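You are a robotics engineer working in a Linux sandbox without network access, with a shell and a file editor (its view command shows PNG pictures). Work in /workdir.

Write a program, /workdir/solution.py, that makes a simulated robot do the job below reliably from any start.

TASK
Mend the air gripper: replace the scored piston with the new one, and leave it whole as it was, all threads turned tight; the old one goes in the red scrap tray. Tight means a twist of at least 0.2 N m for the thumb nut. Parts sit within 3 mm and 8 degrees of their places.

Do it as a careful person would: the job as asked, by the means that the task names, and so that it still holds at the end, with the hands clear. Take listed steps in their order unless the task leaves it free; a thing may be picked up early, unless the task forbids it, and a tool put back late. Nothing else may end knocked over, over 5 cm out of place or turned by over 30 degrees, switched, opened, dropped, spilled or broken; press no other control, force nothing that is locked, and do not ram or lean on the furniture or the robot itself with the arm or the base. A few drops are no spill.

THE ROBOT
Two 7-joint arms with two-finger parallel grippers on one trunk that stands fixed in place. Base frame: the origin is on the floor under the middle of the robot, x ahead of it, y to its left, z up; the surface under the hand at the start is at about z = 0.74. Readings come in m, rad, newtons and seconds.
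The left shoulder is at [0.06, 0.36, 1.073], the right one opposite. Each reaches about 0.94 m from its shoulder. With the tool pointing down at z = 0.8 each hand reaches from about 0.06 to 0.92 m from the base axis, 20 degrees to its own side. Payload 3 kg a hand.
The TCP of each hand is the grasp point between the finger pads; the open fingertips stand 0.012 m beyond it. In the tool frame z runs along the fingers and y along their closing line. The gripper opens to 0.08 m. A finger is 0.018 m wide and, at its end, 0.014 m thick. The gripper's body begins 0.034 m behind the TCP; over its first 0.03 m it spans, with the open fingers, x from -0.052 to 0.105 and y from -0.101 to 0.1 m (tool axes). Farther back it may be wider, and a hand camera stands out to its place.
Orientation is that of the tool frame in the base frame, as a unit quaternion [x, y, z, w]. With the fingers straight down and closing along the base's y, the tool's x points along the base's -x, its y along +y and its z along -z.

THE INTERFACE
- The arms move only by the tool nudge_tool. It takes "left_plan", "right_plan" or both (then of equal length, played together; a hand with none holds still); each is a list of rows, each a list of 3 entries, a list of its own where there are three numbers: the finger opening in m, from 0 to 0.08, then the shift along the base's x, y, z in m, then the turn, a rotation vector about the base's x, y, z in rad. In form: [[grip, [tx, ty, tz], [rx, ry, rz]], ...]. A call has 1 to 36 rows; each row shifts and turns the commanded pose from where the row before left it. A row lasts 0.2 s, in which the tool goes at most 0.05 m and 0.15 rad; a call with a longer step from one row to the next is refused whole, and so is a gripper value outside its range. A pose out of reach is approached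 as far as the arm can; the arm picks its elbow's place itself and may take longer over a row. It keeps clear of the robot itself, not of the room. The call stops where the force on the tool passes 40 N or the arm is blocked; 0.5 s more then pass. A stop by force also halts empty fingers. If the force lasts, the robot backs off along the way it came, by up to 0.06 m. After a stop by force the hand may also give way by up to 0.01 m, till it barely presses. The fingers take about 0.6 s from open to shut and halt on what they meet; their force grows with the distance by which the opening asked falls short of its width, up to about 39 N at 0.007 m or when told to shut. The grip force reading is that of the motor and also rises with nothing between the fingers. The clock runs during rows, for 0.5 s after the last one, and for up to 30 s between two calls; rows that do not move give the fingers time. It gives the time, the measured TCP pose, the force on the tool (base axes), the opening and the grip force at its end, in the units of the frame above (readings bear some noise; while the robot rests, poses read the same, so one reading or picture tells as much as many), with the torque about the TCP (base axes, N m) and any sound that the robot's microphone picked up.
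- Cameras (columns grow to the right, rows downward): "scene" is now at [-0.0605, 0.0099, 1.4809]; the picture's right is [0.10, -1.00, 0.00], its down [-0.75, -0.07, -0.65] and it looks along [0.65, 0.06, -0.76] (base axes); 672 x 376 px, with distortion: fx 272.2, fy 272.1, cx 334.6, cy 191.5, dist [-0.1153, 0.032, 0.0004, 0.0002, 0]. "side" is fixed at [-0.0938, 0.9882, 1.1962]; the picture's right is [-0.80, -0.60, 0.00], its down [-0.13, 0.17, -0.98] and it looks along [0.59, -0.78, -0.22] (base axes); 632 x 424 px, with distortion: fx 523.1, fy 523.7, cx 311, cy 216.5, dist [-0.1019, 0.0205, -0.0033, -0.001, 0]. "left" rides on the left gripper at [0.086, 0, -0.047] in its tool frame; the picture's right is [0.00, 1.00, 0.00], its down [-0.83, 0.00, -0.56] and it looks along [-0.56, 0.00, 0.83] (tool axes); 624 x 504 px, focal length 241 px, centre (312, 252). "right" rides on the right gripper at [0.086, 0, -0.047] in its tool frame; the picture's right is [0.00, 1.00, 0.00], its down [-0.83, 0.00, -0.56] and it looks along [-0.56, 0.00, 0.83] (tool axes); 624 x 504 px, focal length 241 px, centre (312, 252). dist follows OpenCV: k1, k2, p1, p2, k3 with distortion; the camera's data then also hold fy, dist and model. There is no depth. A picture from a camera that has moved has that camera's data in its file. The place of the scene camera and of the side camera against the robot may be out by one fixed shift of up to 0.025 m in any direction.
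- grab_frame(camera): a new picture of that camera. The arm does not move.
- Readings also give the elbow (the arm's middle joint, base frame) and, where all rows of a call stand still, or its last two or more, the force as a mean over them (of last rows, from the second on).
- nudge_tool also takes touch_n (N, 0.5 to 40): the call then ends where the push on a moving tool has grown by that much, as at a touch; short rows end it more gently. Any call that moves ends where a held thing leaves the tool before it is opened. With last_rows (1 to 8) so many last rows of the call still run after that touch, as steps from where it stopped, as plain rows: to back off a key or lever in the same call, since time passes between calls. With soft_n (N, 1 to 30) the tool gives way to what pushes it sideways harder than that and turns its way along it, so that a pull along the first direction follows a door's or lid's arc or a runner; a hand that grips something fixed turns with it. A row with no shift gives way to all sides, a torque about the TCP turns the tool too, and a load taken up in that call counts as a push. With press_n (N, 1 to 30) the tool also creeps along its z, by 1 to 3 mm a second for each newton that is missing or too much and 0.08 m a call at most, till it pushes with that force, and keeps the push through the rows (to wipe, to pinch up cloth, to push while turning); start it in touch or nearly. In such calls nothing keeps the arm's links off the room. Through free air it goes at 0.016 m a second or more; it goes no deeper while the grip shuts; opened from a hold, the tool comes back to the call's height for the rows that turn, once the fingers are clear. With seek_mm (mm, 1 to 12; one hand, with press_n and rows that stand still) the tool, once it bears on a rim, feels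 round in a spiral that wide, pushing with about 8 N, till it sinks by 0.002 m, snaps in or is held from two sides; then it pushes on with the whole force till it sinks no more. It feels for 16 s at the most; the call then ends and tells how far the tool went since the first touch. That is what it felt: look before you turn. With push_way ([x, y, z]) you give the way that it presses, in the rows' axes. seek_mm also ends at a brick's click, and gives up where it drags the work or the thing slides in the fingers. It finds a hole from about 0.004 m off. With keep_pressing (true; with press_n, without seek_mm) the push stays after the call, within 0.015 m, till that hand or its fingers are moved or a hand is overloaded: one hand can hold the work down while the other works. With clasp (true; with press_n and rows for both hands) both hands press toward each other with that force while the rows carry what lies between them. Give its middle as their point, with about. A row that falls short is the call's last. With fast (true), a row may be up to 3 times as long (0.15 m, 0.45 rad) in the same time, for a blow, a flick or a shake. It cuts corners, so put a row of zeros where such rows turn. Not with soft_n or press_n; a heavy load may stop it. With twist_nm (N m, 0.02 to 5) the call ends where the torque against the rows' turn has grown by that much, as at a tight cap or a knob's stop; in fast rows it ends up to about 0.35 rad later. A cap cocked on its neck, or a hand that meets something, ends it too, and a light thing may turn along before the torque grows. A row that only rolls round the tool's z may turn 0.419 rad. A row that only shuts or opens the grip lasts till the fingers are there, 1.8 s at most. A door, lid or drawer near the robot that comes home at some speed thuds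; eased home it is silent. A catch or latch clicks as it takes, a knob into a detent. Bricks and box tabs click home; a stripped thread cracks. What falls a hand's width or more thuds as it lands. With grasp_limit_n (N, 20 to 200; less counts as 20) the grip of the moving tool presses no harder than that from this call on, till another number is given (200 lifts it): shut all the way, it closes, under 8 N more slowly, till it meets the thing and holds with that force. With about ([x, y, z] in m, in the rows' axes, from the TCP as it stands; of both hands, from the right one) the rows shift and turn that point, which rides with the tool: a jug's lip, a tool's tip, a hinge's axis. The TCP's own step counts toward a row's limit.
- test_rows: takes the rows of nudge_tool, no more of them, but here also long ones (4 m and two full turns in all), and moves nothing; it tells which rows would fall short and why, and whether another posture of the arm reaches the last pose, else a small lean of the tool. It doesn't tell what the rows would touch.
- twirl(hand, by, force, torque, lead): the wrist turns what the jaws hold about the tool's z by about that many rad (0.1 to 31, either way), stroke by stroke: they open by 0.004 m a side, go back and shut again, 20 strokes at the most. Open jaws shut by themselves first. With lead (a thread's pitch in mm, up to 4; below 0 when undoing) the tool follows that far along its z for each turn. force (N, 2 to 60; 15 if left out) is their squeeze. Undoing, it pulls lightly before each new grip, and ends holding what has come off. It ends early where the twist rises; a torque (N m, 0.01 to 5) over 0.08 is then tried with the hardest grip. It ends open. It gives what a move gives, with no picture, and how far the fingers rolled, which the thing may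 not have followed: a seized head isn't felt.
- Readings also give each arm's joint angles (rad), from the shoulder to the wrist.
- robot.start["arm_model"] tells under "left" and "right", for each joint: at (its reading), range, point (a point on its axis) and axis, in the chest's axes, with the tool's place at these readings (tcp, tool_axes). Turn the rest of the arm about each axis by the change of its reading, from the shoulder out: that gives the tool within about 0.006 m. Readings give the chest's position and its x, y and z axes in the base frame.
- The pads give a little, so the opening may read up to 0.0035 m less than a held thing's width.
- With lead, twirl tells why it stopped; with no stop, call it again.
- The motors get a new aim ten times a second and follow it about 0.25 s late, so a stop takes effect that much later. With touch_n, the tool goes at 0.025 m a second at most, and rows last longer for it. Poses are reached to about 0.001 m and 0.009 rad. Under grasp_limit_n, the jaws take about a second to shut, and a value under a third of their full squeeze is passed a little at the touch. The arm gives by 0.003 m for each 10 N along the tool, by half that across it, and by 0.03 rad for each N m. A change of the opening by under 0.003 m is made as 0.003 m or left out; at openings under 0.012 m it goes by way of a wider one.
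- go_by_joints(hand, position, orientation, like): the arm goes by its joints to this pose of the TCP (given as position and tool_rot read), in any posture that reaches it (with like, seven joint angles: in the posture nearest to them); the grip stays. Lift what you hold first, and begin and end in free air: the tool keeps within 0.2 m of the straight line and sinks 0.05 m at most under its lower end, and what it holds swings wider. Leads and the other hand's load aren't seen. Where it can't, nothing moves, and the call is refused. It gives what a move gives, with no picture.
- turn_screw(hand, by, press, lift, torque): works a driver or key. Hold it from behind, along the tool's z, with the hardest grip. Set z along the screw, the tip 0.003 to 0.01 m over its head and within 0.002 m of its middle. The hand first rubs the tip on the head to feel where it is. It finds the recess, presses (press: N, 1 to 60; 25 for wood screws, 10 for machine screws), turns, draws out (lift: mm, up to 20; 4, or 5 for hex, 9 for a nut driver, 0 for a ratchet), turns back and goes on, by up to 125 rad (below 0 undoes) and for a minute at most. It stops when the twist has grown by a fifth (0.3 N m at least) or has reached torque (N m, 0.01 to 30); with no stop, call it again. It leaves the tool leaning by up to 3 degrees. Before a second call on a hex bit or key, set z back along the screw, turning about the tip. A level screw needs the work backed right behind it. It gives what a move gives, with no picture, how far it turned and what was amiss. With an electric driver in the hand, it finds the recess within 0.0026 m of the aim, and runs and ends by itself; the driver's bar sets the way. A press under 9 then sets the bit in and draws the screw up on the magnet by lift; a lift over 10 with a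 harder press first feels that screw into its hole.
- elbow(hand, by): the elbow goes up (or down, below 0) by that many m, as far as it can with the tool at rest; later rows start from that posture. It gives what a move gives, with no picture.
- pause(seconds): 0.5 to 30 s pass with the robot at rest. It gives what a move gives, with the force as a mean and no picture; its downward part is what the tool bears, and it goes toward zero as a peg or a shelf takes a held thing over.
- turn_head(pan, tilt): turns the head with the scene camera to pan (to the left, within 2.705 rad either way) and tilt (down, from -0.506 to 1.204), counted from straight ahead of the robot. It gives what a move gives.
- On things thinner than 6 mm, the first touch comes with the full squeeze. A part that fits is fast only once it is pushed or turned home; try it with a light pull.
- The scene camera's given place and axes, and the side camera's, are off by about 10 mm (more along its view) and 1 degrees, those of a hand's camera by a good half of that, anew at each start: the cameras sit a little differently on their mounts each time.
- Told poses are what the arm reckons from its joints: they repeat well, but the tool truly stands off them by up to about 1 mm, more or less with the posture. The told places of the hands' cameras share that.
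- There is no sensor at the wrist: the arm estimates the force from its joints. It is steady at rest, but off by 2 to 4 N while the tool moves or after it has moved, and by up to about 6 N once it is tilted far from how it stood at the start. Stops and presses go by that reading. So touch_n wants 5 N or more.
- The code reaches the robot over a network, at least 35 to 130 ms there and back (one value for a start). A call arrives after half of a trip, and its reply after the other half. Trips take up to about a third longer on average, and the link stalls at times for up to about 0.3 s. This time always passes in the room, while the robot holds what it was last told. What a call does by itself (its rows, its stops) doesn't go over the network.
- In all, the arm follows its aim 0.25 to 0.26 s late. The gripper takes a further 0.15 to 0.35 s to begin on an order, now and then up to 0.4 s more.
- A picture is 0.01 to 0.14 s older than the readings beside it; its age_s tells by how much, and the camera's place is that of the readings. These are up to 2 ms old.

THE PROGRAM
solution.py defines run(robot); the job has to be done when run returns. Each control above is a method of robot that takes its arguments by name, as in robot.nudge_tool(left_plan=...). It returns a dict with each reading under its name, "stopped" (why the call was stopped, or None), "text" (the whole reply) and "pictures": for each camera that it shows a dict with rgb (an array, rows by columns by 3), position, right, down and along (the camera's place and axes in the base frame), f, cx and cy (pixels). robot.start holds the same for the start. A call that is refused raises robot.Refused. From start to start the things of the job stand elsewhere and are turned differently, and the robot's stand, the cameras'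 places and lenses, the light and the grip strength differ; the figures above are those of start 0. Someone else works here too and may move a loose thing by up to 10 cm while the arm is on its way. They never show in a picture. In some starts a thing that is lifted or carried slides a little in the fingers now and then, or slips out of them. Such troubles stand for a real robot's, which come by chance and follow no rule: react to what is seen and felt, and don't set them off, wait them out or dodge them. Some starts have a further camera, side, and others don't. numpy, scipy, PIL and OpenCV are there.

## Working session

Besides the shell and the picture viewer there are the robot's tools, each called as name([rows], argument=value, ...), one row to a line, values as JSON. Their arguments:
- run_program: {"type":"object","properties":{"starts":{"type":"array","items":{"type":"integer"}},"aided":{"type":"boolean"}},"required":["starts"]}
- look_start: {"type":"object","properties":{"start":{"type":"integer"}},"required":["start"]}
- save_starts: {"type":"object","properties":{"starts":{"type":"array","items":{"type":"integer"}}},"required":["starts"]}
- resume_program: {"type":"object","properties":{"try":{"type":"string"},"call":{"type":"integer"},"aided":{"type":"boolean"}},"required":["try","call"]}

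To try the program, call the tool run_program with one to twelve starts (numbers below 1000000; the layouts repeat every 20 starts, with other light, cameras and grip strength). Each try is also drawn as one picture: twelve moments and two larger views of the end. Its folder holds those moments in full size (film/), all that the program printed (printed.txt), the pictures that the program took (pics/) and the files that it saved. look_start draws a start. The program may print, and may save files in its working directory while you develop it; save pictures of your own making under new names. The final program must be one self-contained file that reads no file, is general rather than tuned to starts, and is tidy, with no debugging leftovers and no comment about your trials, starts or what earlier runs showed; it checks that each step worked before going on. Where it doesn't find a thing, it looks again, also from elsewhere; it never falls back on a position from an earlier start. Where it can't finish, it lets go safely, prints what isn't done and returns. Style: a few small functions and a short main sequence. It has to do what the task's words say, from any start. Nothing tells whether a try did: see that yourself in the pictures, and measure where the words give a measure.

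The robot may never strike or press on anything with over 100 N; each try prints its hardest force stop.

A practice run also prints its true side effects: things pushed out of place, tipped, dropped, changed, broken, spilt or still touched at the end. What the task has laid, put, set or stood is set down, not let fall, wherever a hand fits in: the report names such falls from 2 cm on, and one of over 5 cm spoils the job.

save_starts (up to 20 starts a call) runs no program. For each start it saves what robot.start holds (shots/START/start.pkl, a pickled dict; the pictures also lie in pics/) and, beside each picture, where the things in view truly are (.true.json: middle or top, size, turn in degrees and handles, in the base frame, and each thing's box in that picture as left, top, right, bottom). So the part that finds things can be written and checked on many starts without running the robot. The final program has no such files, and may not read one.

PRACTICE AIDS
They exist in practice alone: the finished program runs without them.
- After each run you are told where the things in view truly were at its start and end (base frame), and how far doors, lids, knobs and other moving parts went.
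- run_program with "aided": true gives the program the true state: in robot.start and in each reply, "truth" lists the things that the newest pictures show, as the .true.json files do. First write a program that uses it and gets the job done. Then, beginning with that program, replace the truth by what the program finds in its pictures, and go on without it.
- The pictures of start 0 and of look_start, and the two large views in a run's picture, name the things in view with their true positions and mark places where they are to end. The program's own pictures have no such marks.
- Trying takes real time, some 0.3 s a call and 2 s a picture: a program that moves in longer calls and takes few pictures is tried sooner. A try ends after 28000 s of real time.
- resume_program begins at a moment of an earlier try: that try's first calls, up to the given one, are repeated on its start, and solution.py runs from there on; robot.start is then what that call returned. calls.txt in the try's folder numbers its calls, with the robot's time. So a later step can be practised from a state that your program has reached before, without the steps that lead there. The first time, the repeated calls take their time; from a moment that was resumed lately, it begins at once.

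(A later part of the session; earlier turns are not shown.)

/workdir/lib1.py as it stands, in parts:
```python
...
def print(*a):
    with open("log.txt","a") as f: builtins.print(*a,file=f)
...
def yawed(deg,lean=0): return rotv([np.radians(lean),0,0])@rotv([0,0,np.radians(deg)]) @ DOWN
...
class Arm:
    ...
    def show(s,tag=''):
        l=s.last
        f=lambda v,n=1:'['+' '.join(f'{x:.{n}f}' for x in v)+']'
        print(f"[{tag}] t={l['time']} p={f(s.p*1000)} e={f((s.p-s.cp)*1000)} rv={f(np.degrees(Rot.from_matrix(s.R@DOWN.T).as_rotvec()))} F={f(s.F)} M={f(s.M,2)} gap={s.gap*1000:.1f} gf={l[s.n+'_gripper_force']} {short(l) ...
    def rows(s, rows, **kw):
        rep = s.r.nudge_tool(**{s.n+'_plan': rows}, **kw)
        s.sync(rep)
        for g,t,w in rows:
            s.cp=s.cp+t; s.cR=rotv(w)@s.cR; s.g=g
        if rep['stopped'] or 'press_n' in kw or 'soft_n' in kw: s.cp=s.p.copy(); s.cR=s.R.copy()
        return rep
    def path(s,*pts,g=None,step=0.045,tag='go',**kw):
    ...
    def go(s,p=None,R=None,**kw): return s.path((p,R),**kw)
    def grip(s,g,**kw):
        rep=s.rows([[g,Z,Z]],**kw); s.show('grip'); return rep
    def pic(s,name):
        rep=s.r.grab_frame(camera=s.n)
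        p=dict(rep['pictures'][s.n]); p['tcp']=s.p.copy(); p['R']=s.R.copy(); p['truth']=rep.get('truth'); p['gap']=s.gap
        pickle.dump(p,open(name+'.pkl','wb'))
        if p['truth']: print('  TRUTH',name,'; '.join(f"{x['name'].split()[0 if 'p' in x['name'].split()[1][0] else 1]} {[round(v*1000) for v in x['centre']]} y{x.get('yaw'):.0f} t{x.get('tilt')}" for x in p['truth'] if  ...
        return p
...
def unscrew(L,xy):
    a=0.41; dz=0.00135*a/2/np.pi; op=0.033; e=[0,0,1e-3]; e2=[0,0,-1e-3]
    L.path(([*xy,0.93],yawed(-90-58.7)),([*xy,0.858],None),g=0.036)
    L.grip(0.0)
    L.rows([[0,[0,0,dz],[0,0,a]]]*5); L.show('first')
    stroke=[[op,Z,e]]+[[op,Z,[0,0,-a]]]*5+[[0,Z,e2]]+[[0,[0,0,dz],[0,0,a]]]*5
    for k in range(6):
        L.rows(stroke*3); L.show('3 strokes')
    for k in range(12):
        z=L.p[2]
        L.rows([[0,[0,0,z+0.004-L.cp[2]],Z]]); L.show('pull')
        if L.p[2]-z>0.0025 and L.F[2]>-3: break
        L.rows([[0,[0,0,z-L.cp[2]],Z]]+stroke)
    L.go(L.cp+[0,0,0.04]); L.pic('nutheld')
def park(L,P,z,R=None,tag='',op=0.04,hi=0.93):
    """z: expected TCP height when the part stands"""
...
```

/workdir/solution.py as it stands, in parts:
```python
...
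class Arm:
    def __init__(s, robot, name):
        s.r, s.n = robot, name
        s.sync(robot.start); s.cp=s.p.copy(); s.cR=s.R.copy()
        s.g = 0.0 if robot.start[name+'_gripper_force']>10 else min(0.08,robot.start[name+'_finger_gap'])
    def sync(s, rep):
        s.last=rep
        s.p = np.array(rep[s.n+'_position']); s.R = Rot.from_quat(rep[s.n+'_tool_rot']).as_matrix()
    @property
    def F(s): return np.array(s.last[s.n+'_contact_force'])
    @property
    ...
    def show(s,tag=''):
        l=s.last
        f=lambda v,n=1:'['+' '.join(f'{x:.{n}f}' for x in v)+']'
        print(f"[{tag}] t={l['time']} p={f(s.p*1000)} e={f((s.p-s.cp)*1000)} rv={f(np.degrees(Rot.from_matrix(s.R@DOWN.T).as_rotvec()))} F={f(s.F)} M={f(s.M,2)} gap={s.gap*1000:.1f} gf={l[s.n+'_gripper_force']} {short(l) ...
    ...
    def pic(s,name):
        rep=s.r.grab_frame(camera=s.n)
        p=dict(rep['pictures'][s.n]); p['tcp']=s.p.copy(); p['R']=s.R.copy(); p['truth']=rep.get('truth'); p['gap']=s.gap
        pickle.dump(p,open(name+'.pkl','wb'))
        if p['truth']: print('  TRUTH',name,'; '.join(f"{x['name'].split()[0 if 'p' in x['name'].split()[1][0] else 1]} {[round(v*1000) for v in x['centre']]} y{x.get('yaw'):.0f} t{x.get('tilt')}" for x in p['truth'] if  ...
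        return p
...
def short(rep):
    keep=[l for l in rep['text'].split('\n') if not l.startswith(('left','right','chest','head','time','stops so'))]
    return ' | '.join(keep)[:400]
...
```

View /workdir/v/a.png

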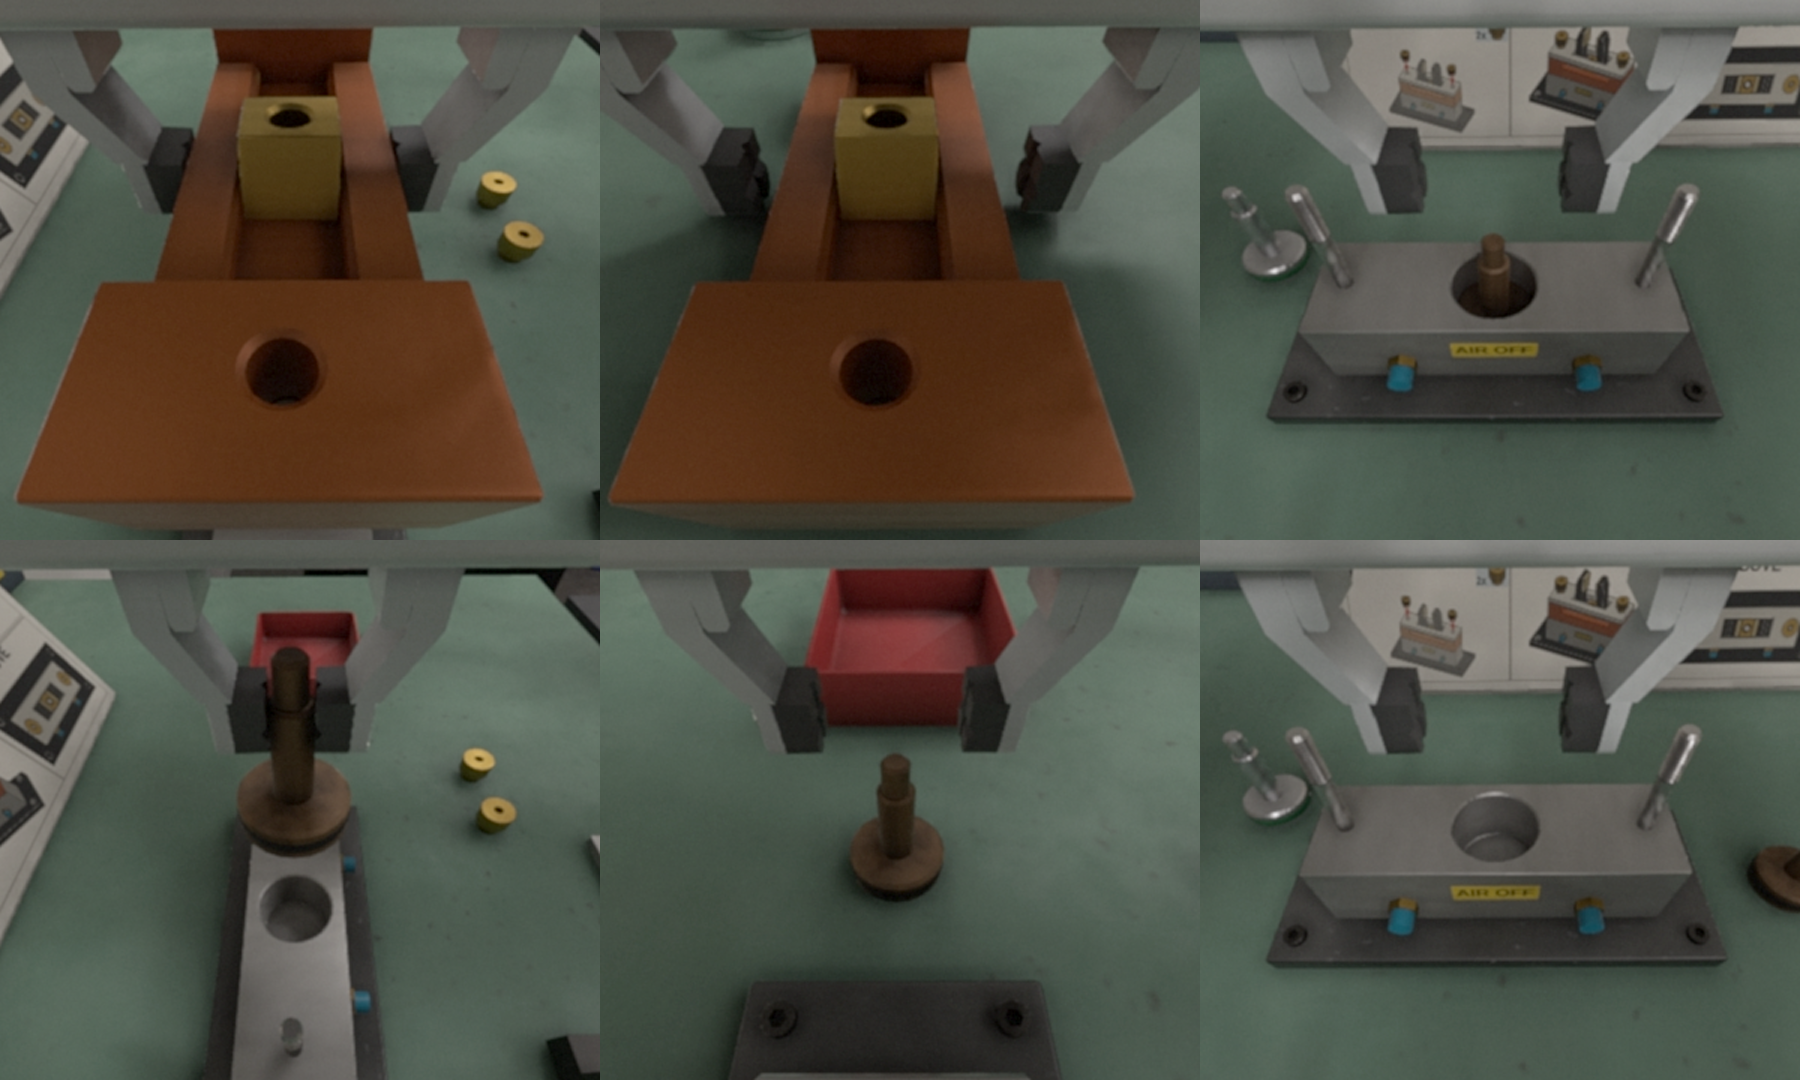

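```bash
cd /workdir; cat >> lib1.py <<'E'
def fetch(L,p,R,op,tag,hi=0.93):
    L.path((L.cp*[1,1,0]+[0,0,max(hi,L.cp[2])],None),([p[0],p[1],hi-0.02],R),(p,None),g=op)
    L.grip(0); L.go(np.array(p)+[0,0,0.03],step=0.015); L.pic('got_'+tag)
def put(L,p,above,op,tag,hi=0.93,tn=8):
    p=np.array(p)
    L.path((L.cp*[1,1,0]+[0,0,hi],None),([p[0],p[1],hi],None),(p+[0,0,above],None))
    L.pic('over_'+tag)
    L.go(p-[0,0,0.004],touch_n=tn,step=0.004,tag='insert '+tag)
    print('   short by',round((L.p[2]-p[2])*1000,1))
    if op: L.grip(op); L.pic('in_'+tag)
def screw(L,hard):
    a=0.41; dz=-0.00125*a/2/np.pi; op=0.033; e=[0,0,1e-3]; e2=[0,0,-1e-3]
    L.rows([[0,[0,0,-0.002],Z]]); L.show('press')
    L.rows([[0,[0,0,dz],[0,0,-a]]]*5); L.show('first')
    L.rows([[0,[0,0,0.002],Z]]); L.show('unpress')
    L.rows([[0,[0,0,0.003],Z]]); L.show('pull')
    L.rows([[0,[0,0,-0.003],Z]]); L.pic('started')
    stroke=[[op,Z,e2]]+[[op,Z,[0,0,a]]]*5+[[0,Z,e]]+[[0,[0,0,dz],[0,0,-a]]]*5
    for k in range(5):
        L.rows(stroke*3,twist_nm=0.5); L.show('3 strokes')
    L.pic('screwed')
    for k in range(8):
        L.rows(stroke[:7]); L.show('back')
        r=L.rows(stroke[7:],twist_nm=0.35); L.show('stroke')
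        if r['stopped']: break
    L.rows([[0,Z,Z]]*3); L.show('rest'); L.pic('tight')
    for k in range(hard):
        L.rows([[0,Z,[0,0,-0.04]]]+[[0,Z,Z]]*2); L.show('more')
    L.grip(0.036); L.pic('tight2')
E
cat lib1.py > solution.py; cat >> solution.py <<'E'
def run(robot):
    t0=time.time()
    L=Arm(robot,'left'); Rr=Arm(robot,'right')
    G=np.array([0.57,0.05]); R=yawed(-90)
    L.go([*G,0.88],R,g=0.075)
    L.go([*G,0.8125]); L.grip(0); 
    L.go([*G,0.88],step=0.015); 
    pg=park(L,G+[0.0,0.3],0.8125-0.056,None,'guide',0.075,0.93)
    L.go([*G,0.89],R,g=0.04); L.go([*G,0.811]); L.grip(0)
    L.go([*G,0.86],step=0.015)
    po=park(L,G+[0.0,-0.17],0.811-0.024,None,'old',0.04,0.93)
    N=np.array([0.633,0.198])
    fetch(L,[*N,0.787],R,0.04,'new',0.93)
    put(L,[*G,0.811],0.04,0.04,'new',0.91)
    fetch(L,[0.57,0.35,0.7565],R,0.075,'guide',0.91)
    put(L,[*G,0.8125],0.062,0.075,'guide',0.89)
    for s,y in ((-1,0.135),(1,0.205)):
        fetch(L,[0.41,y,0.8],R,0.045,f'jaw{s}',0.93)
        put(L,[*(G+[0,0.025*s]),0.868],0.03,0.045,f'jaw{s}',0.965)
    fetch(L,[0.31,0.114,0.753],R,0.075,'cover',0.93)
    put(L,[*(G+[0,0.064]),0.843],0.065,0.068,'cover',0.915)
    for s,y in ((-1,-0.11),(1,-0.051)):
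        fetch(L,[0.41,y,0.76],yawed(-90+58.7),0.04,f'nut{s}',0.93)
        put(L,[*(G+[0,0.07*s]),0.858+0.006],0.012,None,f'nut{s}',0.93,6)
        screw(L,0 if s<0 else 12)
    L.go(L.cp+[0,0,0.08]); L.pic('end')
    print('wall',time.time()-t0)
E
```

```text
(no output)
```

resume_program(try="007_start19", call=77, aided=true)

```text
start 19: the program ran to its end; ended at 473 s after 155 calls; force stops 5, the hardest at 40 N; side effects: none; picture: runs/009_start19/film.png
truly, at the start (base frame, m): new piston middle [0.633, 0.198, 0.77], turned 156.0 degrees; guide plate middle [0.57, 0.05, 0.813], turned -90.0 degrees; brass wedge middle [0.57, 0.05, 0.82], turned -90.0 degrees; gripper jaw middle [0.57, 0.019, 0.847], turned -90.0 degrees; gripper jaw middle [0.57, 0.08, 0.847], turned 90.0 degrees; cover plate middle [0.57, 0.05, 0.834], turned -90.0 degrees; thumb nut middle [0.57, 0.12, 0.848], turned -90.0 degrees; thumb nut middle [0.57, -0.02, 0.848], turned -90.0 degrees; scrap top [0.56, -0.29, 0.744], turned -90.0 degrees; leaflet middle [0.868, -0.028, 0.873], turned -89.0 degrees; red scrap tray middle [0.56, -0.29, 0.757], turned -90.0 degrees
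truly, at the end (base frame, m): new piston middle [0.57, 0.051, 0.794], turned 157.0 degrees; guide plate middle [0.57, 0.05, 0.813], turned -90.0 degrees; brass wedge middle [0.571, 0.051, 0.82], turned -88.0 degrees; gripper jaw middle [0.573, 0.031, 0.847], turned -87.0 degrees; gripper jaw middle [0.571, 0.087, 0.847], turned 91.0 degrees; cover plate middle [0.571, 0.069, 0.851], turned -86.0 degrees; thumb nut middle [0.57, 0.122, 0.866], turned -15.0 degrees; thumb nut middle [0.44, -0.05, 0.753], turned 148.0 degrees; scored piston middle [0.573, -0.136, 0.77], turned -86.0 degrees; scrap top [0.56, -0.29, 0.744], turned -90.0 degrees; red scrap tray middle [0.56, -0.29, 0.757], turned -90.0 degrees; leaflet middle [0.868, -0.028, 0.873], turned -89.0 degrees
```

```bash
cd /workdir; R=$(ls -d runs/009*); echo $R; sed -n '/down_old/,$p' $R/log.txt | sed 's/stopped in row \([0-9]*\) (left hand): the \(.\{30\}\).*/STOP \1 \2/; s/ e=\[[^]]*\]//' | cut -c1-200 | grep -v "^\[go\]" | grep -v "^\[grip\]" | grep -v "^\[back"
```

```text
runs/009_start19
  TRUTH down_old scored [571, -120, 770] y-90 t0
  TRUTH got_new new [633, 199, 800] y156 t0
  TRUTH over_new new [570, 50, 834] y156 t0
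[insert new] t=222.1 p=[570.5 50.7 810.2] rv=[-0.0 -0.0 -90.0] F=[-0.6 -1.4 -0.2] M=[0.19 -0.03 0.06] gap=13.2 gf=45.7 STOP 12 force on the tool changed by a
   short by -0.8
  TRUTH in_new new [570, 50, 794] y156 t0
  TRUTH got_guide guide [569, 351, 787] y-90 t0; wedge [569, 351, 790] y-90 t0
  TRUTH over_guide guide [569, 50, 875] y-90 t0; wedge [569, 50, 878] y-90 t0
[insert guide] t=237.4 p=[569.4 50.7 812.4] rv=[0.1 -0.1 -90.0] F=[0.7 -0.8 -4.7] M=[-0.02 0.12 0.16] gap=54.0 gf=45.9 STOP 17 force on the tool changed by a
   short by -0.1
  TRUTH in_guide guide [570, 50, 813] y-90 t0; wedge [570, 50, 820] y-90 t0
  TRUTH got_jaw-1 jaw [409, 129, 809] y-90 t0
  TRUTH over_jaw-1 jaw [570, 19, 877] y-90 t0
[insert jaw-1] t=250.9 p=[569.7 25.0 867.6] rv=[0.1 -0.1 -90.0] F=[0.8 -0.4 -3.3] M=[0.08 0.15 0.12] gap=23.8 gf=46.1 STOP 9 force on the tool changed by a
   short by -0.4
  TRUTH in_jaw-1 jaw [570, 19, 847] y-90 t0
  TRUTH got_jaw1 jaw [410, 210, 809] y90 t0
  TRUTH over_jaw1 jaw [570, 79, 877] y90 t0
[insert jaw1] t=263.8 p=[569.8 75.4 867.8] rv=[-0.1 0.1 -90.1] F=[1.6 -0.3 -3.5] M=[0.03 0.24 0.20] gap=23.8 gf=45.8 STOP 9 force on the tool changed by a
   short by -0.2
  TRUTH in_jaw1 jaw [570, 80, 847] y90 t0
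  TRUTH got_cover cover [310, 68, 774] y-91 t0
  TRUTH over_cover cover [570, 67, 899] y-91 t0
[insert cover] t=277.1 p=[569.4 114.0 866.2] rv=[-0.4 -0.3 -90.2] F=[0.3 -0.7 0.5] M=[0.10 0.04 0.03] gap=53.6 gf=45.5 STOP 13 force on the tool changed by a
   short by 23.2
  TRUTH in_cover jaw [570, 21, 847] y-90 t2; cover [570, 70, 874] y-90 t23
  TRUTH got_nut-1 nut [410, -110, 781] y-45 t0
  TRUTH over_nut-1 new [570, 51, 794] y156 t0; wedge [570, 51, 820] y-90 t1; jaw [569, 30, 847] y-90 t29; jaw [570, 83, 847] y90 t0; cover [570, 68, 853] y-90 t3; nut [571, -20, 867] y-45 t0
[insert nut-1] t=288.6 p=[570.9 -20.5 873.5] rv=[0.2 0.5 -31.2] F=[0.9 0.0 -3.0] M=[0.14 0.06 0.04] gap=24.4 gf=45.8 STOP 3 force on the tool changed by a
   short by 9.5
[press] t=289.5 p=[571.3 -20.8 872.8] rv=[0.2 0.5 -31.2] F=[0.3 0.0 0.4] M=[0.24 0.19 0.08] gap=24.4 gf=46.0 
[first] t=291.1 p=[570.3 -20.5 871.6] rv=[1.1 0.3 -148.6] F=[2.0 -0.9 -2.8] M=[0.22 0.17 0.13] gap=24.4 gf=45.8 
[unpress] t=292.0 p=[570.4 -20.5 873.5] rv=[0.9 0.3 -148.4] F=[1.6 -1.1 -2.6] M=[0.24 0.27 -0.02] gap=24.4 gf=46.1 
[pull] t=292.9 p=[570.5 -20.6 876.3] rv=[0.9 0.3 -148.4] F=[1.7 0.2 -2.5] M=[-0.08 0.17 -0.04] gap=24.4 gf=46.2 
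  TRUTH started new [570, 51, 794] y157 t1; wedge [570, 51, 820] y-90 t2; jaw [570, 31, 847] y-90 t31; jaw [570, 85, 847] y90 t0; cover [569, 68, 850] y-90 t1; nut [571, -20, 864] y-162 t0
[3 strokes] t=301.7 p=[571.0 -20.2 872.2] rv=[0.6 0.5 -149.3] F=[0.7 -1.0 -0.2] M=[0.08 0.03 0.03] gap=0.0 gf=35.6 
[3 strokes] t=309.9 p=[570.0 -20.7 870.2] rv=[0.3 0.3 -148.9] F=[0.6 -0.6 1.1] M=[0.21 -0.01 0.14] gap=0.0 gf=35.8 
[3 strokes] t=317.7 p=[570.9 -20.5 868.5] rv=[0.8 -0.2 -149.0] F=[-0.9 -0.2 0.3] M=[0.14 -0.01 0.04] gap=0.0 gf=35.1 
[3 strokes] t=325.5 p=[571.0 -21.0 867.8] rv=[0.6 0.5 -149.0] F=[0.9 -1.1 1.2] M=[0.17 0.02 0.06] gap=0.0 gf=35.3 
[3 strokes] t=333.5 p=[570.4 -20.7 865.9] rv=[0.6 0.2 -148.9] F=[0.8 -0.9 0.4] M=[0.11 0.05 0.08] gap=0.0 gf=35.4 
  TRUTH screwed nut [440, -50, 753] y148 t90; scored [573, -136, 770] y-86 t0
[stroke] t=338.0 p=[570.8 -20.5 865.1] rv=[0.8 -0.2 -148.9] F=[0.7 -0.5 -0.4] M=[0.15 0.06 0.07] gap=0.0 gf=35.3 
[stroke] t=342.2 p=[570.4 -20.3 864.2] rv=[0.6 -0.0 -149.0] F=[1.3 -0.5 -0.5] M=[0.06 0.11 0.17] gap=0.0 gf=35.2 
[stroke] t=346.4 p=[570.4 -20.4 864.1] rv=[0.6 -0.0 -149.3] F=[-0.3 -1.0 -0.8] M=[-0.07 -0.13 0.11] gap=0.0 gf=35.6 
[stroke] t=350.6 p=[570.4 -20.0 863.5] rv=[0.6 -0.0 -149.0] F=[-1.0 -1.7 0.9] M=[0.32 -0.06 0.15] gap=0.0 gf=35.4 
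[stroke] t=354.8 p=[570.5 -21.1 863.8] rv=[0.8 0.3 -149.4] F=[0.6 -1.4 0.2] M=[0.22 0.06 0.16] gap=0.0 gf=35.5 
[stroke] t=359.2 p=[569.9 -20.7 862.9] rv=[1.1 0.3 -149.1] F=[0.2 -1.5 0.1] M=[0.13 -0.02 0.15] gap=0.0 gf=35.5 
[stroke] t=363.4 p=[570.3 -20.5 862.7] rv=[0.6 -0.0 -149.1] F=[-0.7 -0.6 1.8] M=[0.15 -0.13 0.11] gap=0.0 gf=35.3 
[stroke] t=367.6 p=[570.8 -20.9 862.5] rv=[0.6 0.5 -149.0] F=[0.7 -0.6 1.9] M=[-0.11 0.32 0.04] gap=0.0 gf=35.7 
[rest] t=368.8 p=[571.2 -20.4 862.4] rv=[0.6 0.5 -148.5] F=[2.9 -0.2 3.3] M=[-0.20 0.25 0.01] gap=0.0 gf=35.3 
  TRUTH tight guide [570, 51, 813] y-90 t0; wedge [570, 52, 820] y-90 t2; jaw [570, 32, 847] y-90 t33; jaw [570, 87, 847] y90 t0; cover [569, 68, 849] y-90 t2
  TRUTH tight2 jaw [569, 32, 847] y-90 t33; cover [568, 69, 849] y-90 t2
  TRUTH got_nut1 cover [568, 68, 849] y-90 t2; nut [411, -50, 782] y-136 t0
  TRUTH over_nut1 nut [571, 120, 867] y-136 t0
[insert nut1] t=382.1 p=[570.6 120.5 873.5] rv=[0.1 0.0 -31.5] F=[1.7 0.0 -0.5] M=[-0.03 0.03 -0.01] gap=24.4 gf=45.8 STOP 2 force on the tool changed by a
   short by 9.5
[press] t=383.0 p=[570.7 120.5 873.4] rv=[0.1 0.0 -31.5] F=[0.4 0.4 3.5] M=[0.06 0.08 0.01] gap=24.4 gf=46.7 
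[first] t=384.6 p=[570.2 120.4 873.4] rv=[-0.0 -0.3 -148.7] F=[-0.3 -1.4 5.1] M=[0.03 0.04 0.02] gap=24.4 gf=46.0 
[unpress] t=385.5 p=[570.2 120.3 873.4] rv=[-0.0 -0.0 -148.8] F=[0.4 -0.3 3.2] M=[0.16 0.00 0.05] gap=24.4 gf=46.1 
[pull] t=386.3 p=[570.1 120.2 875.3] rv=[-0.0 -0.2 -148.8] F=[0.3 -0.4 -1.2] M=[0.09 0.05 0.06] gap=24.4 gf=45.6 
  TRUTH started cover [568, 69, 850] y-91 t2; nut [570, 120, 866] y107 t0
[3 strokes] t=395.2 p=[570.2 120.6 872.8] rv=[-0.2 0.2 -148.9] F=[-0.6 2.4 2.2] M=[-0.17 0.21 0.13] gap=24.8 gf=46.2 
[3 strokes] t=403.0 p=[570.0 120.2 870.9] rv=[-0.0 0.2 -149.3] F=[0.7 -0.2 3.1] M=[0.08 0.22 0.08] gap=24.8 gf=46.0 
[3 strokes] t=410.9 p=[570.6 121.0 869.3] rv=[-0.2 0.5 -149.3] F=[-0.6 -0.2 3.9] M=[0.02 0.18 -0.01] gap=25.2 gf=46.1 
[3 strokes] t=418.7 p=[569.9 120.0 868.3] rv=[0.2 0.2 -149.1] F=[-0.9 -1.2 2.9] M=[-0.04 0.08 0.12] gap=25.0 gf=45.6 
[3 strokes] t=425.0 p=[570.5 121.2 867.3] rv=[-0.7 0.3 -110.8] F=[1.8 1.4 -0.3] M=[-0.07 0.20 0.04] gap=32.8 gf=0.0 STOP 28 force on the tool passed its l
  TRUTH screwed new [570, 51, 794] y158 t1; wedge [570, 51, 820] y-88 t2; jaw [573, 31, 847] y-87 t32; jaw [570, 87, 847] y91 t0; cover [572, 68, 851] y-86 t1; nut [571, 120, 866] y-47 t1
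[stroke] t=429.3 p=[570.4 121.1 868.1] rv=[-0.3 0.1 -111.1] F=[-1.0 -0.8 2.3] M=[0.14 -0.13 -0.06] gap=25.0 gf=46.0 
[stroke] t=432.2 p=[570.0 121.2 868.0] rv=[-0.1 -0.3 139.8] F=[2.1 -0.3 3.0] M=[0.02 0.20 0.07] gap=25.0 gf=46.1 
[stroke] t=436.5 p=[570.4 121.0 867.5] rv=[0.1 -0.6 139.8] F=[-0.3 -2.2 1.8] M=[0.13 0.06 0.03] gap=25.2 gf=46.3 
[stroke] t=440.1 p=[570.5 121.5 868.2] rv=[-0.1 -0.1 88.2] F=[0.5 0.9 1.6] M=[0.08 0.10 -0.06] gap=25.2 gf=46.1 
[stroke] t=444.2 p=[570.4 121.1 868.0] rv=[-0.5 -0.5 88.1] F=[-0.4 1.6 5.1] M=[0.07 0.12 -0.06] gap=25.2 gf=46.2 
[stroke] t=447.3 p=[570.4 121.0 868.4] rv=[-0.2 -0.4 81.2] F=[0.9 0.3 1.9] M=[0.11 0.22 0.04] gap=25.2 gf=46.2 
[stroke] t=451.5 p=[570.1 121.0 868.4] rv=[-0.5 -0.2 81.0] F=[0.0 -0.8 2.3] M=[0.00 0.10 0.07] gap=25.0 gf=45.9 
[stroke] t=454.3 p=[569.7 121.7 868.3] rv=[-0.2 -0.5 80.8] F=[0.3 0.6 -0.3] M=[-0.09 0.12 0.13] gap=25.0 gf=46.0 
[rest] t=455.5 p=[569.7 121.7 868.3] rv=[-0.2 -0.5 80.9] F=[-0.1 0.7 -0.2] M=[-0.07 0.14 0.12] gap=25.0 gf=46.1 
  TRUTH tight new [570, 51, 794] y158 t0; wedge [571, 51, 820] y-88 t1; jaw [571, 87, 847] y91 t0; cover [572, 69, 851] y-86 t1; nut [570, 122, 866] y-14 t1
[more] t=456.9 p=[569.9 121.7 868.4] rv=[-0.4 -0.6 80.9] F=[0.0 0.8 -0.2] M=[-0.12 0.08 0.06] gap=25.0 gf=45.9 
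[more] t=458.2 p=[569.8 121.7 868.4] rv=[-0.4 -0.6 80.9] F=[0.2 0.7 0.0] M=[-0.10 0.06 0.04] gap=25.0 gf=46.7 
[more] t=459.4 p=[569.8 121.7 868.4] rv=[-0.4 -0.6 80.9] F=[0.4 0.9 0.0] M=[-0.12 0.09 0.04] gap=25.0 gf=45.7 
[more] t=460.7 p=[569.8 121.7 868.4] rv=[-0.4 -0.6 80.9] F=[0.3 1.0 0.0] M=[-0.11 0.08 0.05] gap=25.0 gf=45.6 
[more] t=461.9 p=[569.8 121.7 868.4] rv=[-0.4 -0.6 80.9] F=[0.1 0.9 0.0] M=[-0.11 0.07 0.04] gap=25.0 gf=45.8 
[more] t=463.2 p=[569.8 121.7 868.4] rv=[-0.4 -0.6 80.9] F=[0.1 0.8 -0.1] M=[-0.09 0.08 0.06] gap=25.0 gf=46.2 
[more] t=464.4 p=[569.8 121.7 868.4] rv=[-0.4 -0.6 80.9] F=[0.2 0.8 0.2] M=[-0.08 0.06 0.05] gap=25.0 gf=46.5 
[more] t=465.9 p=[569.8 121.7 868.4] rv=[-0.4 -0.6 80.9] F=[0.2 0.9 0.0] M=[-0.11 0.09 0.04] gap=25.0 gf=46.0 
[more] t=467.1 p=[569.8 121.7 868.4] rv=[-0.4 -0.6 80.9] F=[0.2 0.9 0.0] M=[-0.13 0.09 0.07] gap=25.0 gf=45.7 
[more] t=468.3 p=[569.8 121.7 868.4] rv=[-0.4 -0.6 80.9] F=[0.3 0.9 0.0] M=[-0.11 0.10 0.05] gap=25.0 gf=46.0 
[more] t=469.6 p=[569.8 121.7 868.4] rv=[-0.4 -0.6 80.9] F=[0.1 0.9 0.1] M=[-0.10 0.07 0.07] gap=25.0 gf=45.7 
[more] t=470.9 p=[569.8 121.7 868.4] rv=[-0.4 -0.6 80.9] F=[0.2 0.9 0.1] M=[-0.11 0.06 0.05] gap=25.0 gf=45.8 
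  TRUTH tight2 new [570, 51, 794] y157 t0; cover [571, 69, 851] y-86 t1; nut [570, 122, 866] y-15 t1
  TRUTH end cover [571, 69, 851] y-86 t2; nut [570, 122, 866] y-15 t2
wall 821.776603937149
```

```bash
cd /workdir; cat > lib2.py <<'E'
import numpy as np, cv2, pickle, time, os, builtins
from scipy.spatial.transform import Rotation as Rot
Z=[0,0,0]
def print(*a):
    with open("log.txt","a") as f: builtins.print(*a,file=f)
DOWN = np.diag([-1.0, 1.0, -1.0])
def rotv(v): return Rot.from_rotvec(v).as_matrix()
def yawed(deg,lean=0): return rotv([0,0,np.radians(deg)])@rotv([0,np.radians(lean),0]) @ DOWN
CAM_P=np.array([0.086,0,-0.047])
NP=[0]
def short(rep):
    keep=[l for l in rep['text'].split('\n') if not l.startswith(('left','right','chest','head','time','stops so'))]
    s=' | '.join(keep)
    for a,b in (('the force on the tool changed by as much as was asked','TOUCH'),("; the commanded pose now lies on the row's line, as far along as the tool got",''),('; the commanded pose is now the measured one',''),(' (the readings are from after the stop)',''),(' (left hand)',''),(' (right hand)','')): s=s.replace(a,b)
    return s[:300]
class Arm:
    def __init__(s, robot, name):
        s.r, s.n = robot, name
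        s.sync(robot.start); s.cp=s.p.copy(); s.cR=s.R.copy()
        s.g = 0.0 if robot.start[name+'_gripper_force']>10 else min(0.08,robot.start[name+'_finger_gap'])
    def sync(s, rep):
        s.last=rep
        s.p = np.array(rep[s.n+'_position']); s.R = Rot.from_quat(rep[s.n+'_tool_rot']).as_matrix()
        s.F=np.array(rep[s.n+'_contact_force']); s.M=np.array(rep[s.n+'_moment']); s.gap=rep[s.n+'_finger_gap']; s.gf=rep[s.n+'_gripper_force']
    def show(s,tag=''):
        l=s.last
        f=lambda v,n=1:'['+' '.join(f'{x:.{n}f}' for x in v)+']'
        print(f"[{tag}] t={l['time']} p={f(s.p*1000)} e={f((s.p-s.cp)*1000)} rv={f(np.degrees(Rot.from_matrix(s.R@DOWN.T).as_rotvec()))} F={f(s.F)} M={f(s.M,2)} gap={s.gap*1000:.1f} gf={s.gf} {short(l)}")
    def rows(s, rows, **kw):
        rep = s.r.nudge_tool(**{s.n+'_plan': rows}, **kw)
        s.sync(rep)
        for g,t,w in rows:
            s.cp=s.cp+t; s.cR=rotv(w)@s.cR; s.g=g
        if rep['stopped'] and 'on the row' in rep['stopped'] and 'touch_n' in kw: s.cp[2]=s.p[2]
        elif rep['stopped'] or 'press_n' in kw or 'soft_n' in kw: s.cp=s.p.copy(); s.cR=s.R.copy()
        return rep
    def path(s,*pts,g=None,step=0.045,tag='go',free=False,**kw):
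        if g is not None: s.g=g
        rows=[]; p0,R0=s.cp,s.cR
        for pt in pts:
            p,R=pt[:2]; st=pt[2] if len(pt)>2 else step
            p=p0 if p is None else np.array(p,float); R=R0 if R is None else R
            d=p-p0; w=Rot.from_matrix(R@R0.T).as_rotvec()
            n = int(max(1,np.ceil(np.linalg.norm(d)/st), np.ceil(np.linalg.norm(w)/0.145)))
            rows+=[[s.g,list(d/n),list(w/n)]]*n; p0,R0=p,R
        for k in range(0,len(rows),36):
            rep=s.rows(rows[k:k+36],**kw)
            if rep['stopped']: break
        s.show(tag)
        if free and not rep['stopped']:
            s.cp=s.cp+0.3*(s.p-s.cp); s.cR=rotv(0.3*Rot.from_matrix(s.R@s.cR.T).as_rotvec())@s.cR
        return rep
    def go(s,p=None,R=None,**kw): return s.path((p,R),**kw)
    def grip(s,g,**kw):
        rep=s.rows([[g,Z,Z]],**kw); s.show('grip'); return rep
    def pic(s,name,cam=None):
        cam=cam or s.n
        rep=s.r.grab_frame(camera=cam); s.sync(rep)
        p=dict(rep['pictures'][cam]); p['tcp']=s.p.copy(); p['R']=s.R.copy(); p['truth']=rep.get('truth'); p['gap']=s.gap; p['cam']=cam
        NP[0]+=1; name=f'{NP[0]:03d}_{name}'
        pickle.dump(p,open(name+'.pkl','wb'))
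        if p['truth']:
            t='; '.join(f"{x['name'].split()[0 if 'p' in x['name'].split()[1][0] else 1]} {[round(v*1000) for v in x['centre']]} y{x.get('yaw'):.0f} t{x.get('tilt')}" for x in p['truth'] if 'centre' in x and x['name']!='leaflet' and changed(x))
            print('  PIC',name,t)
        return p
_seen=set()
def changed(x):
    k=(x['name'],tuple(x['centre']),x['yaw'],x['tilt'])
    if k in _seen: return False
    _seen.add(k); return True
def truth(rep,name):
    return [x for x in rep['truth'] if x['name']==name]
E
cat > aided1.py <<'E'
# name: truth name, half height, grasp offset (y, z over the bottom), opening, width, half x, half y, seat (y, bottom z), clear z of the bottom
P={'nut+':('thumb nut',0.0105,0,0.0138,0.04,0.0245,0.013,0.013,0.07,0.8465,0.858),
   'nut-':('thumb nut',0.0105,0,0.0138,0.04,0.0245,0.013,0.013,-0.07,0.8465,0.858),
   'cover':('cover plate',0.004,0.062,0.0133,0.072,0.0536,0.027,0.085,0,0.83,0.896),
   'jaw+':('gripper jaw',0.039,-0.005,0.052,0.045,0.0238,0.012,0.02,0.0305,0.808,0.84),
   'jaw-':('gripper jaw',0.039,0.005,0.052,0.045,0.0238,0.012,0.02,-0.0305,0.808,0.84),
   'guide':('guide plate',0.017,0,0.0145,0.074,0.054,0.027,0.085,0,0.796,0.86),
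   'old':('scored piston',0.03,0,0.046,0.04,0.0132,0.02,0.02,0,0.764,0.806),
   'new':('new piston',0.03,0,0.040,0.04,0.0132,0.02,0.02,0,0.764,0.806)}
class Lost(Exception): pass
def near(pic,n,c):
    L=truth(pic,P[n][0])
    if not L: return None
    return min(L,key=lambda t:np.linalg.norm(np.array(t['centre'])-c))
def holding(A,n): return A.gf>15 and abs(A.gap-P[n][5])<0.004
def lost(A,n):
    print('!!!! LOST',n); A.pic('lost_'+n)
    A.r.pause(seconds=2); A.path((A.cp+[0,0,0.1],None),g=0.08); A.pic('lost2_'+n); A.pic('lost3_'+n,'scene'); raise Lost(n)
def spot(G,n,taken):
    hx,hy=P[n][6:8]; gy=P[n][2]; best=None
    for x in np.arange(0.27,G[0]-0.05,0.01):
        for y in np.arange(-0.25,0.5,0.01):
            d=np.hypot(x-0.06,y+gy-0.36)
            if not 0.3<d<0.72: continue
            ok=True
            for (tx,ty,ax,ay,tall) in taken:
                if abs(x-tx)<ax+P[n][4]/2+0.045 and abs(y-ty)<ay+hy+0.025: ok=False
                if tall and abs(x-tx)<ax+0.12 and -0.07-ay<ty-y-gy<0.12+ay: ok=False
            c=np.hypot(x-G[0],y-G[1]-P[n][8])
            if ok and (best is None or c<best[0]): best=(c,x,y)
    taken.append((best[1],best[2],hx,hy,n[:3]=='jaw'))
    return np.array(best[1:])
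def take(A,n,c,yaw=-90,hi=0.93):
    """c: centre"""
    _,hh,gy,gz,op=P[n][:5]
    for k in range(3):
        g=np.array(c)+[0,gy,gz-hh]
        top=max(g[2]+0.05,c[2]+hh+0.02)
        if k==0: A.path((A.cp*[1,1,0]+[0,0,max(hi,A.cp[2])],None),([g[0],g[1],hi],yawed(yaw)),([g[0],g[1],top],None),g=op,free=True)
        else: A.go([g[0],g[1],top],free=True)
        t=near(A.pic('look_'+n),n,c)
        if t is None: print('not seen'); break
        d=np.linalg.norm(np.array(t['centre'])-c); c=np.array(t['centre'])
        if d>0.003: print('!!!! MOVED',n,d)
        if t['tilt']>8: raise Lost(n)
        if d<0.01: break
    g=c+[0,gy,gz-hh]
    if n[:3] in('cov','jaw','gui'):
        a=(t['yaw'] if t else -90); a=(a+180)%180-180; yaw=a; g=c+rotv([0,0,np.radians(a+90)])@[0,gy,gz-hh]
    A.path(([g[0],g[1],top],yawed(yaw)),(g,None,0.025))
    A.grip(0)
    if not holding(A,n): print('!!!! MISSED',n); A.pic('missed_'+n); A.grip(op); raise Lost(n)
    A.pic('grip_'+n)
    return g[2]-(c[2]-hh)
def carry(A,n,gz,xy,zend,above,yaw=-90,out=True):
    gy=P[n][2]; zc=P[n][10]+gz; p=A.cp.copy(); q=np.array([xy[0],xy[1]+gy,zend+gz])
    if out:
        mid=p[:2]+[-0.085 if q[0]<p[0]-0.05 else 0,0]
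        A.path(([p[0],p[1],zc],None,0.008),([*mid,zc],None,0.025),([q[0],q[1],max(0.82+gz,q[2]+above)],yawed(yaw),0.035),(q+[0,0,above],None,0.03),free=True,tag='carry')
    else:
        A.path((p+[0,0,0.02],None,0.008),([p[0],p[1],zc],None,0.025),([q[0],q[1],zc],yawed(yaw),0.03),free=True,tag='carry')
    if not holding(A,n): lost(A,n)
    t=near(A.pic('over_'+n),n,A.p)
    if t is not None:
        off=np.array(t['centre'])-A.p+[0,gy,gz-P[n][1]]
        print('   in hand',np.round(off*1000,1),t['tilt'])
        if np.abs(off).max()>0.0025 or t['tilt']>2: print('!!!! SLID',n); q=q-off
    A.go([q[0],q[1],A.cp[2]],yawed(yaw)) if np.linalg.norm(A.cp[:2]-q[:2])>0.002 else None
    A.path((q+[0,0,0.004],None,0.005),(q-[0,0,0.004],None,0.002),touch_n=8,tag='down '+n)
    print('   short by',round((A.p[2]-q[2])*1000,1))
    if not holding(A,n): lost(A,n)
def release(A,n):
    A.grip(P[n][4]); A.go(A.cp+[0,0,0.05],step=0.025,free=True); A.pic('left_'+n)
AS=0.41; E1=[0,0,1e-3]; E2=[0,0,-1e-3]; DZ=0.00125*AS/2/np.pi
def stroke(s,dz):
    return [[0.033,Z,[0,0,s*1e-3]]]+[[0.033,[0,0,(dz-5*s*DZ)/5],[0,0,-s*AS]]]*5+[[0,Z,[0,0,-s*1e-3]]]+[[0,[0,0,s*DZ],[0,0,s*AS]]]*5
def unscrew(L,xy):
    L.path((L.cp*[1,1,0]+[0,0,max(0.93,L.cp[2])],None),([*xy,0.93],yawed(-90-58.7)),([*xy,0.88],None),g=0.036,free=True)
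    L.go([*xy,0.8555],step=0.015)
    L.grip(0.0)
    L.rows([[0,[0,0,DZ],[0,0,AS]]]*5); L.show('first')
    for k in range(6):
        L.rows(stroke(1,0.00023)*3); L.show('3 strokes')
    for k in range(8):
        z=L.p[2]; zc=L.cp[2]
        L.rows([[0,[0,0,z+0.0035-zc],Z]]); L.show('pull')
        if L.p[2]-z>0.0022 and L.F[2]>-3.5: break
        L.rows([[0,[0,0,zc-L.cp[2]],Z]]+stroke(1,0.0003))
    t=near(L.pic('off'),'nut+',L.p)
    return L.p[2]-t['centre'][2]+0.0105
def screw(L,hard):
    L.rows([[0,[0,0,-0.002],Z]]+[[0,[0,0,-DZ],[0,0,-AS]]]*5); L.show('first')
    z=L.p[2]
    L.rows([[0,[0,0,z+0.003-L.cp[2]],Z]]); L.show('pull')
    L.rows([[0,[0,0,z-L.cp[2]],Z]]); L.pic('started')
    dz=(0.8555-L.cp[2])/18
    for k in range(5):
        r=L.rows(stroke(-1,dz)*3); L.show('3 strokes')
        if r['stopped'] or L.gap<0.02: raise Lost('screw')
    L.pic('screwed')
    for k in range(8):
        st=stroke(-1,dz if k<3 else 0)
        L.rows(st[:7]); L.show('back')
        r=L.rows(st[7:],twist_nm=0.35); L.show('stroke')
        if r['stopped']: break
    L.rows([[0,Z,Z]]*3); L.show('rest'); L.pic('tight')
    for k in range(hard):
        L.rows([[0,Z,[0,0,-0.03]]]+[[0,Z,Z]]*2); L.show('more')
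    L.grip(0.034); L.pic('tight2')
    L.go(L.cp+[0,0,0.06])
def run(robot):
    t0=time.time()
    try: job(robot)
    except Lost as e: print('ABORT',e)
    print('wall',time.time()-t0)
def job(robot):
    L=Arm(robot,'left'); Rr=Arm(robot,'right')
    Rr.go([0.4,-0.5,1.1])
    L.go([0.45,0.15,1.12],yawed(0,15),free=True); pv=L.pic('survey')
    G=np.array(truth(robot.start,'cover plate')[0]['centre'])[:2]
    N=np.array((truth(pv,'new piston')+truth(robot.start,'new piston'))[0]['centre'])
    T=np.array((truth(pv,'scrap')+truth(robot.start,'scrap'))[0]['top'])
    for k,(yaw,lean,d) in enumerate([(0,0,(-0.02,0,0.93)),(-60,25,(0,0,0.94)),(-150,0,(0,0,0.93))]):
        L.go([G[0]+d[0],G[1]+d[1],d[2]],yawed(yaw,lean),free=True); L.pic(f'cal{k}')
    L.pic('scene','scene')
    taken=[(G[0],G[1],0.045,0.11,False),(G[0],G[1],0.027,0.085,True),(N[0],N[1],0.02,0.02,True),(T[0],T[1],0.06,0.075,False)]
    at={}
    seat=lambda n:np.array([G[0],G[1]+P[n][8],P[n][9]+P[n][1]])
    for n in ('nut+','nut-','cover','jaw+','jaw-','guide'):
        try:
            gz=unscrew(L,seat(n)[:2]) if n[:3]=='nut' else take(L,n,seat(n))
            xy=spot(G,n,taken)
            carry(L,n,gz,xy,0.74,0.012); release(L,n); at[n]=np.array([*xy,0.74+P[n][1]])
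        except Lost:
            if n[:3]=='nut': continue
            gz=take(L,n,seat(n)); carry(L,n,gz,xy,0.74,0.012); release(L,n); at[n]=np.array([*xy,0.74+P[n][1]])
    print('MARK open')
    A=L
    if G[1]<0.12:
        L.go(L.cp*[1,1,0]+[0,0,0.95]); L.go([0.45,0.35,1.0]); A=Rr
    for k in range(2):
        try:
            gz=take(A,'old',seat('old')); carry(A,'old',gz,T[:2]+([-0.025,0.04] if A is L else [0,0]),0.744,0.012); release(A,'old'); break
        except Lost: pass
    if A is Rr: Rr.go(Rr.cp*[1,1,0]+[0,0,0.95]); Rr.go([0.4,-0.5,1.1])
    at['new']=N
    for n in ('new','guide','jaw-','jaw+','cover','nut-','nut+'):
        if n not in at: continue
        for k in range(2):
            try:
                yaw=-90
                if n=='new' and N[0]>G[0]+0.05: yaw=0 if abs(N[1]-G[1])<0.03 else -10
                gz=take(L,n,at[n],yaw)
                carry(L,n,gz,seat(n)[:2],P[n][9],0,-90+58.7 if n[:3]=='nut' else -90,False); break
            except Lost:
                if k: raise
        if n[:3]=='nut': screw(L,0 if n=='nut-' or G[0]>0.6 else 14)
        else: release(L,n)
    L.go([*G,0.95],yawed(-60)); L.pic('end')
E
cat lib2.py aided1.py > solution.py; python3 -m py_compile solution.py
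```

```text
(no output)
```

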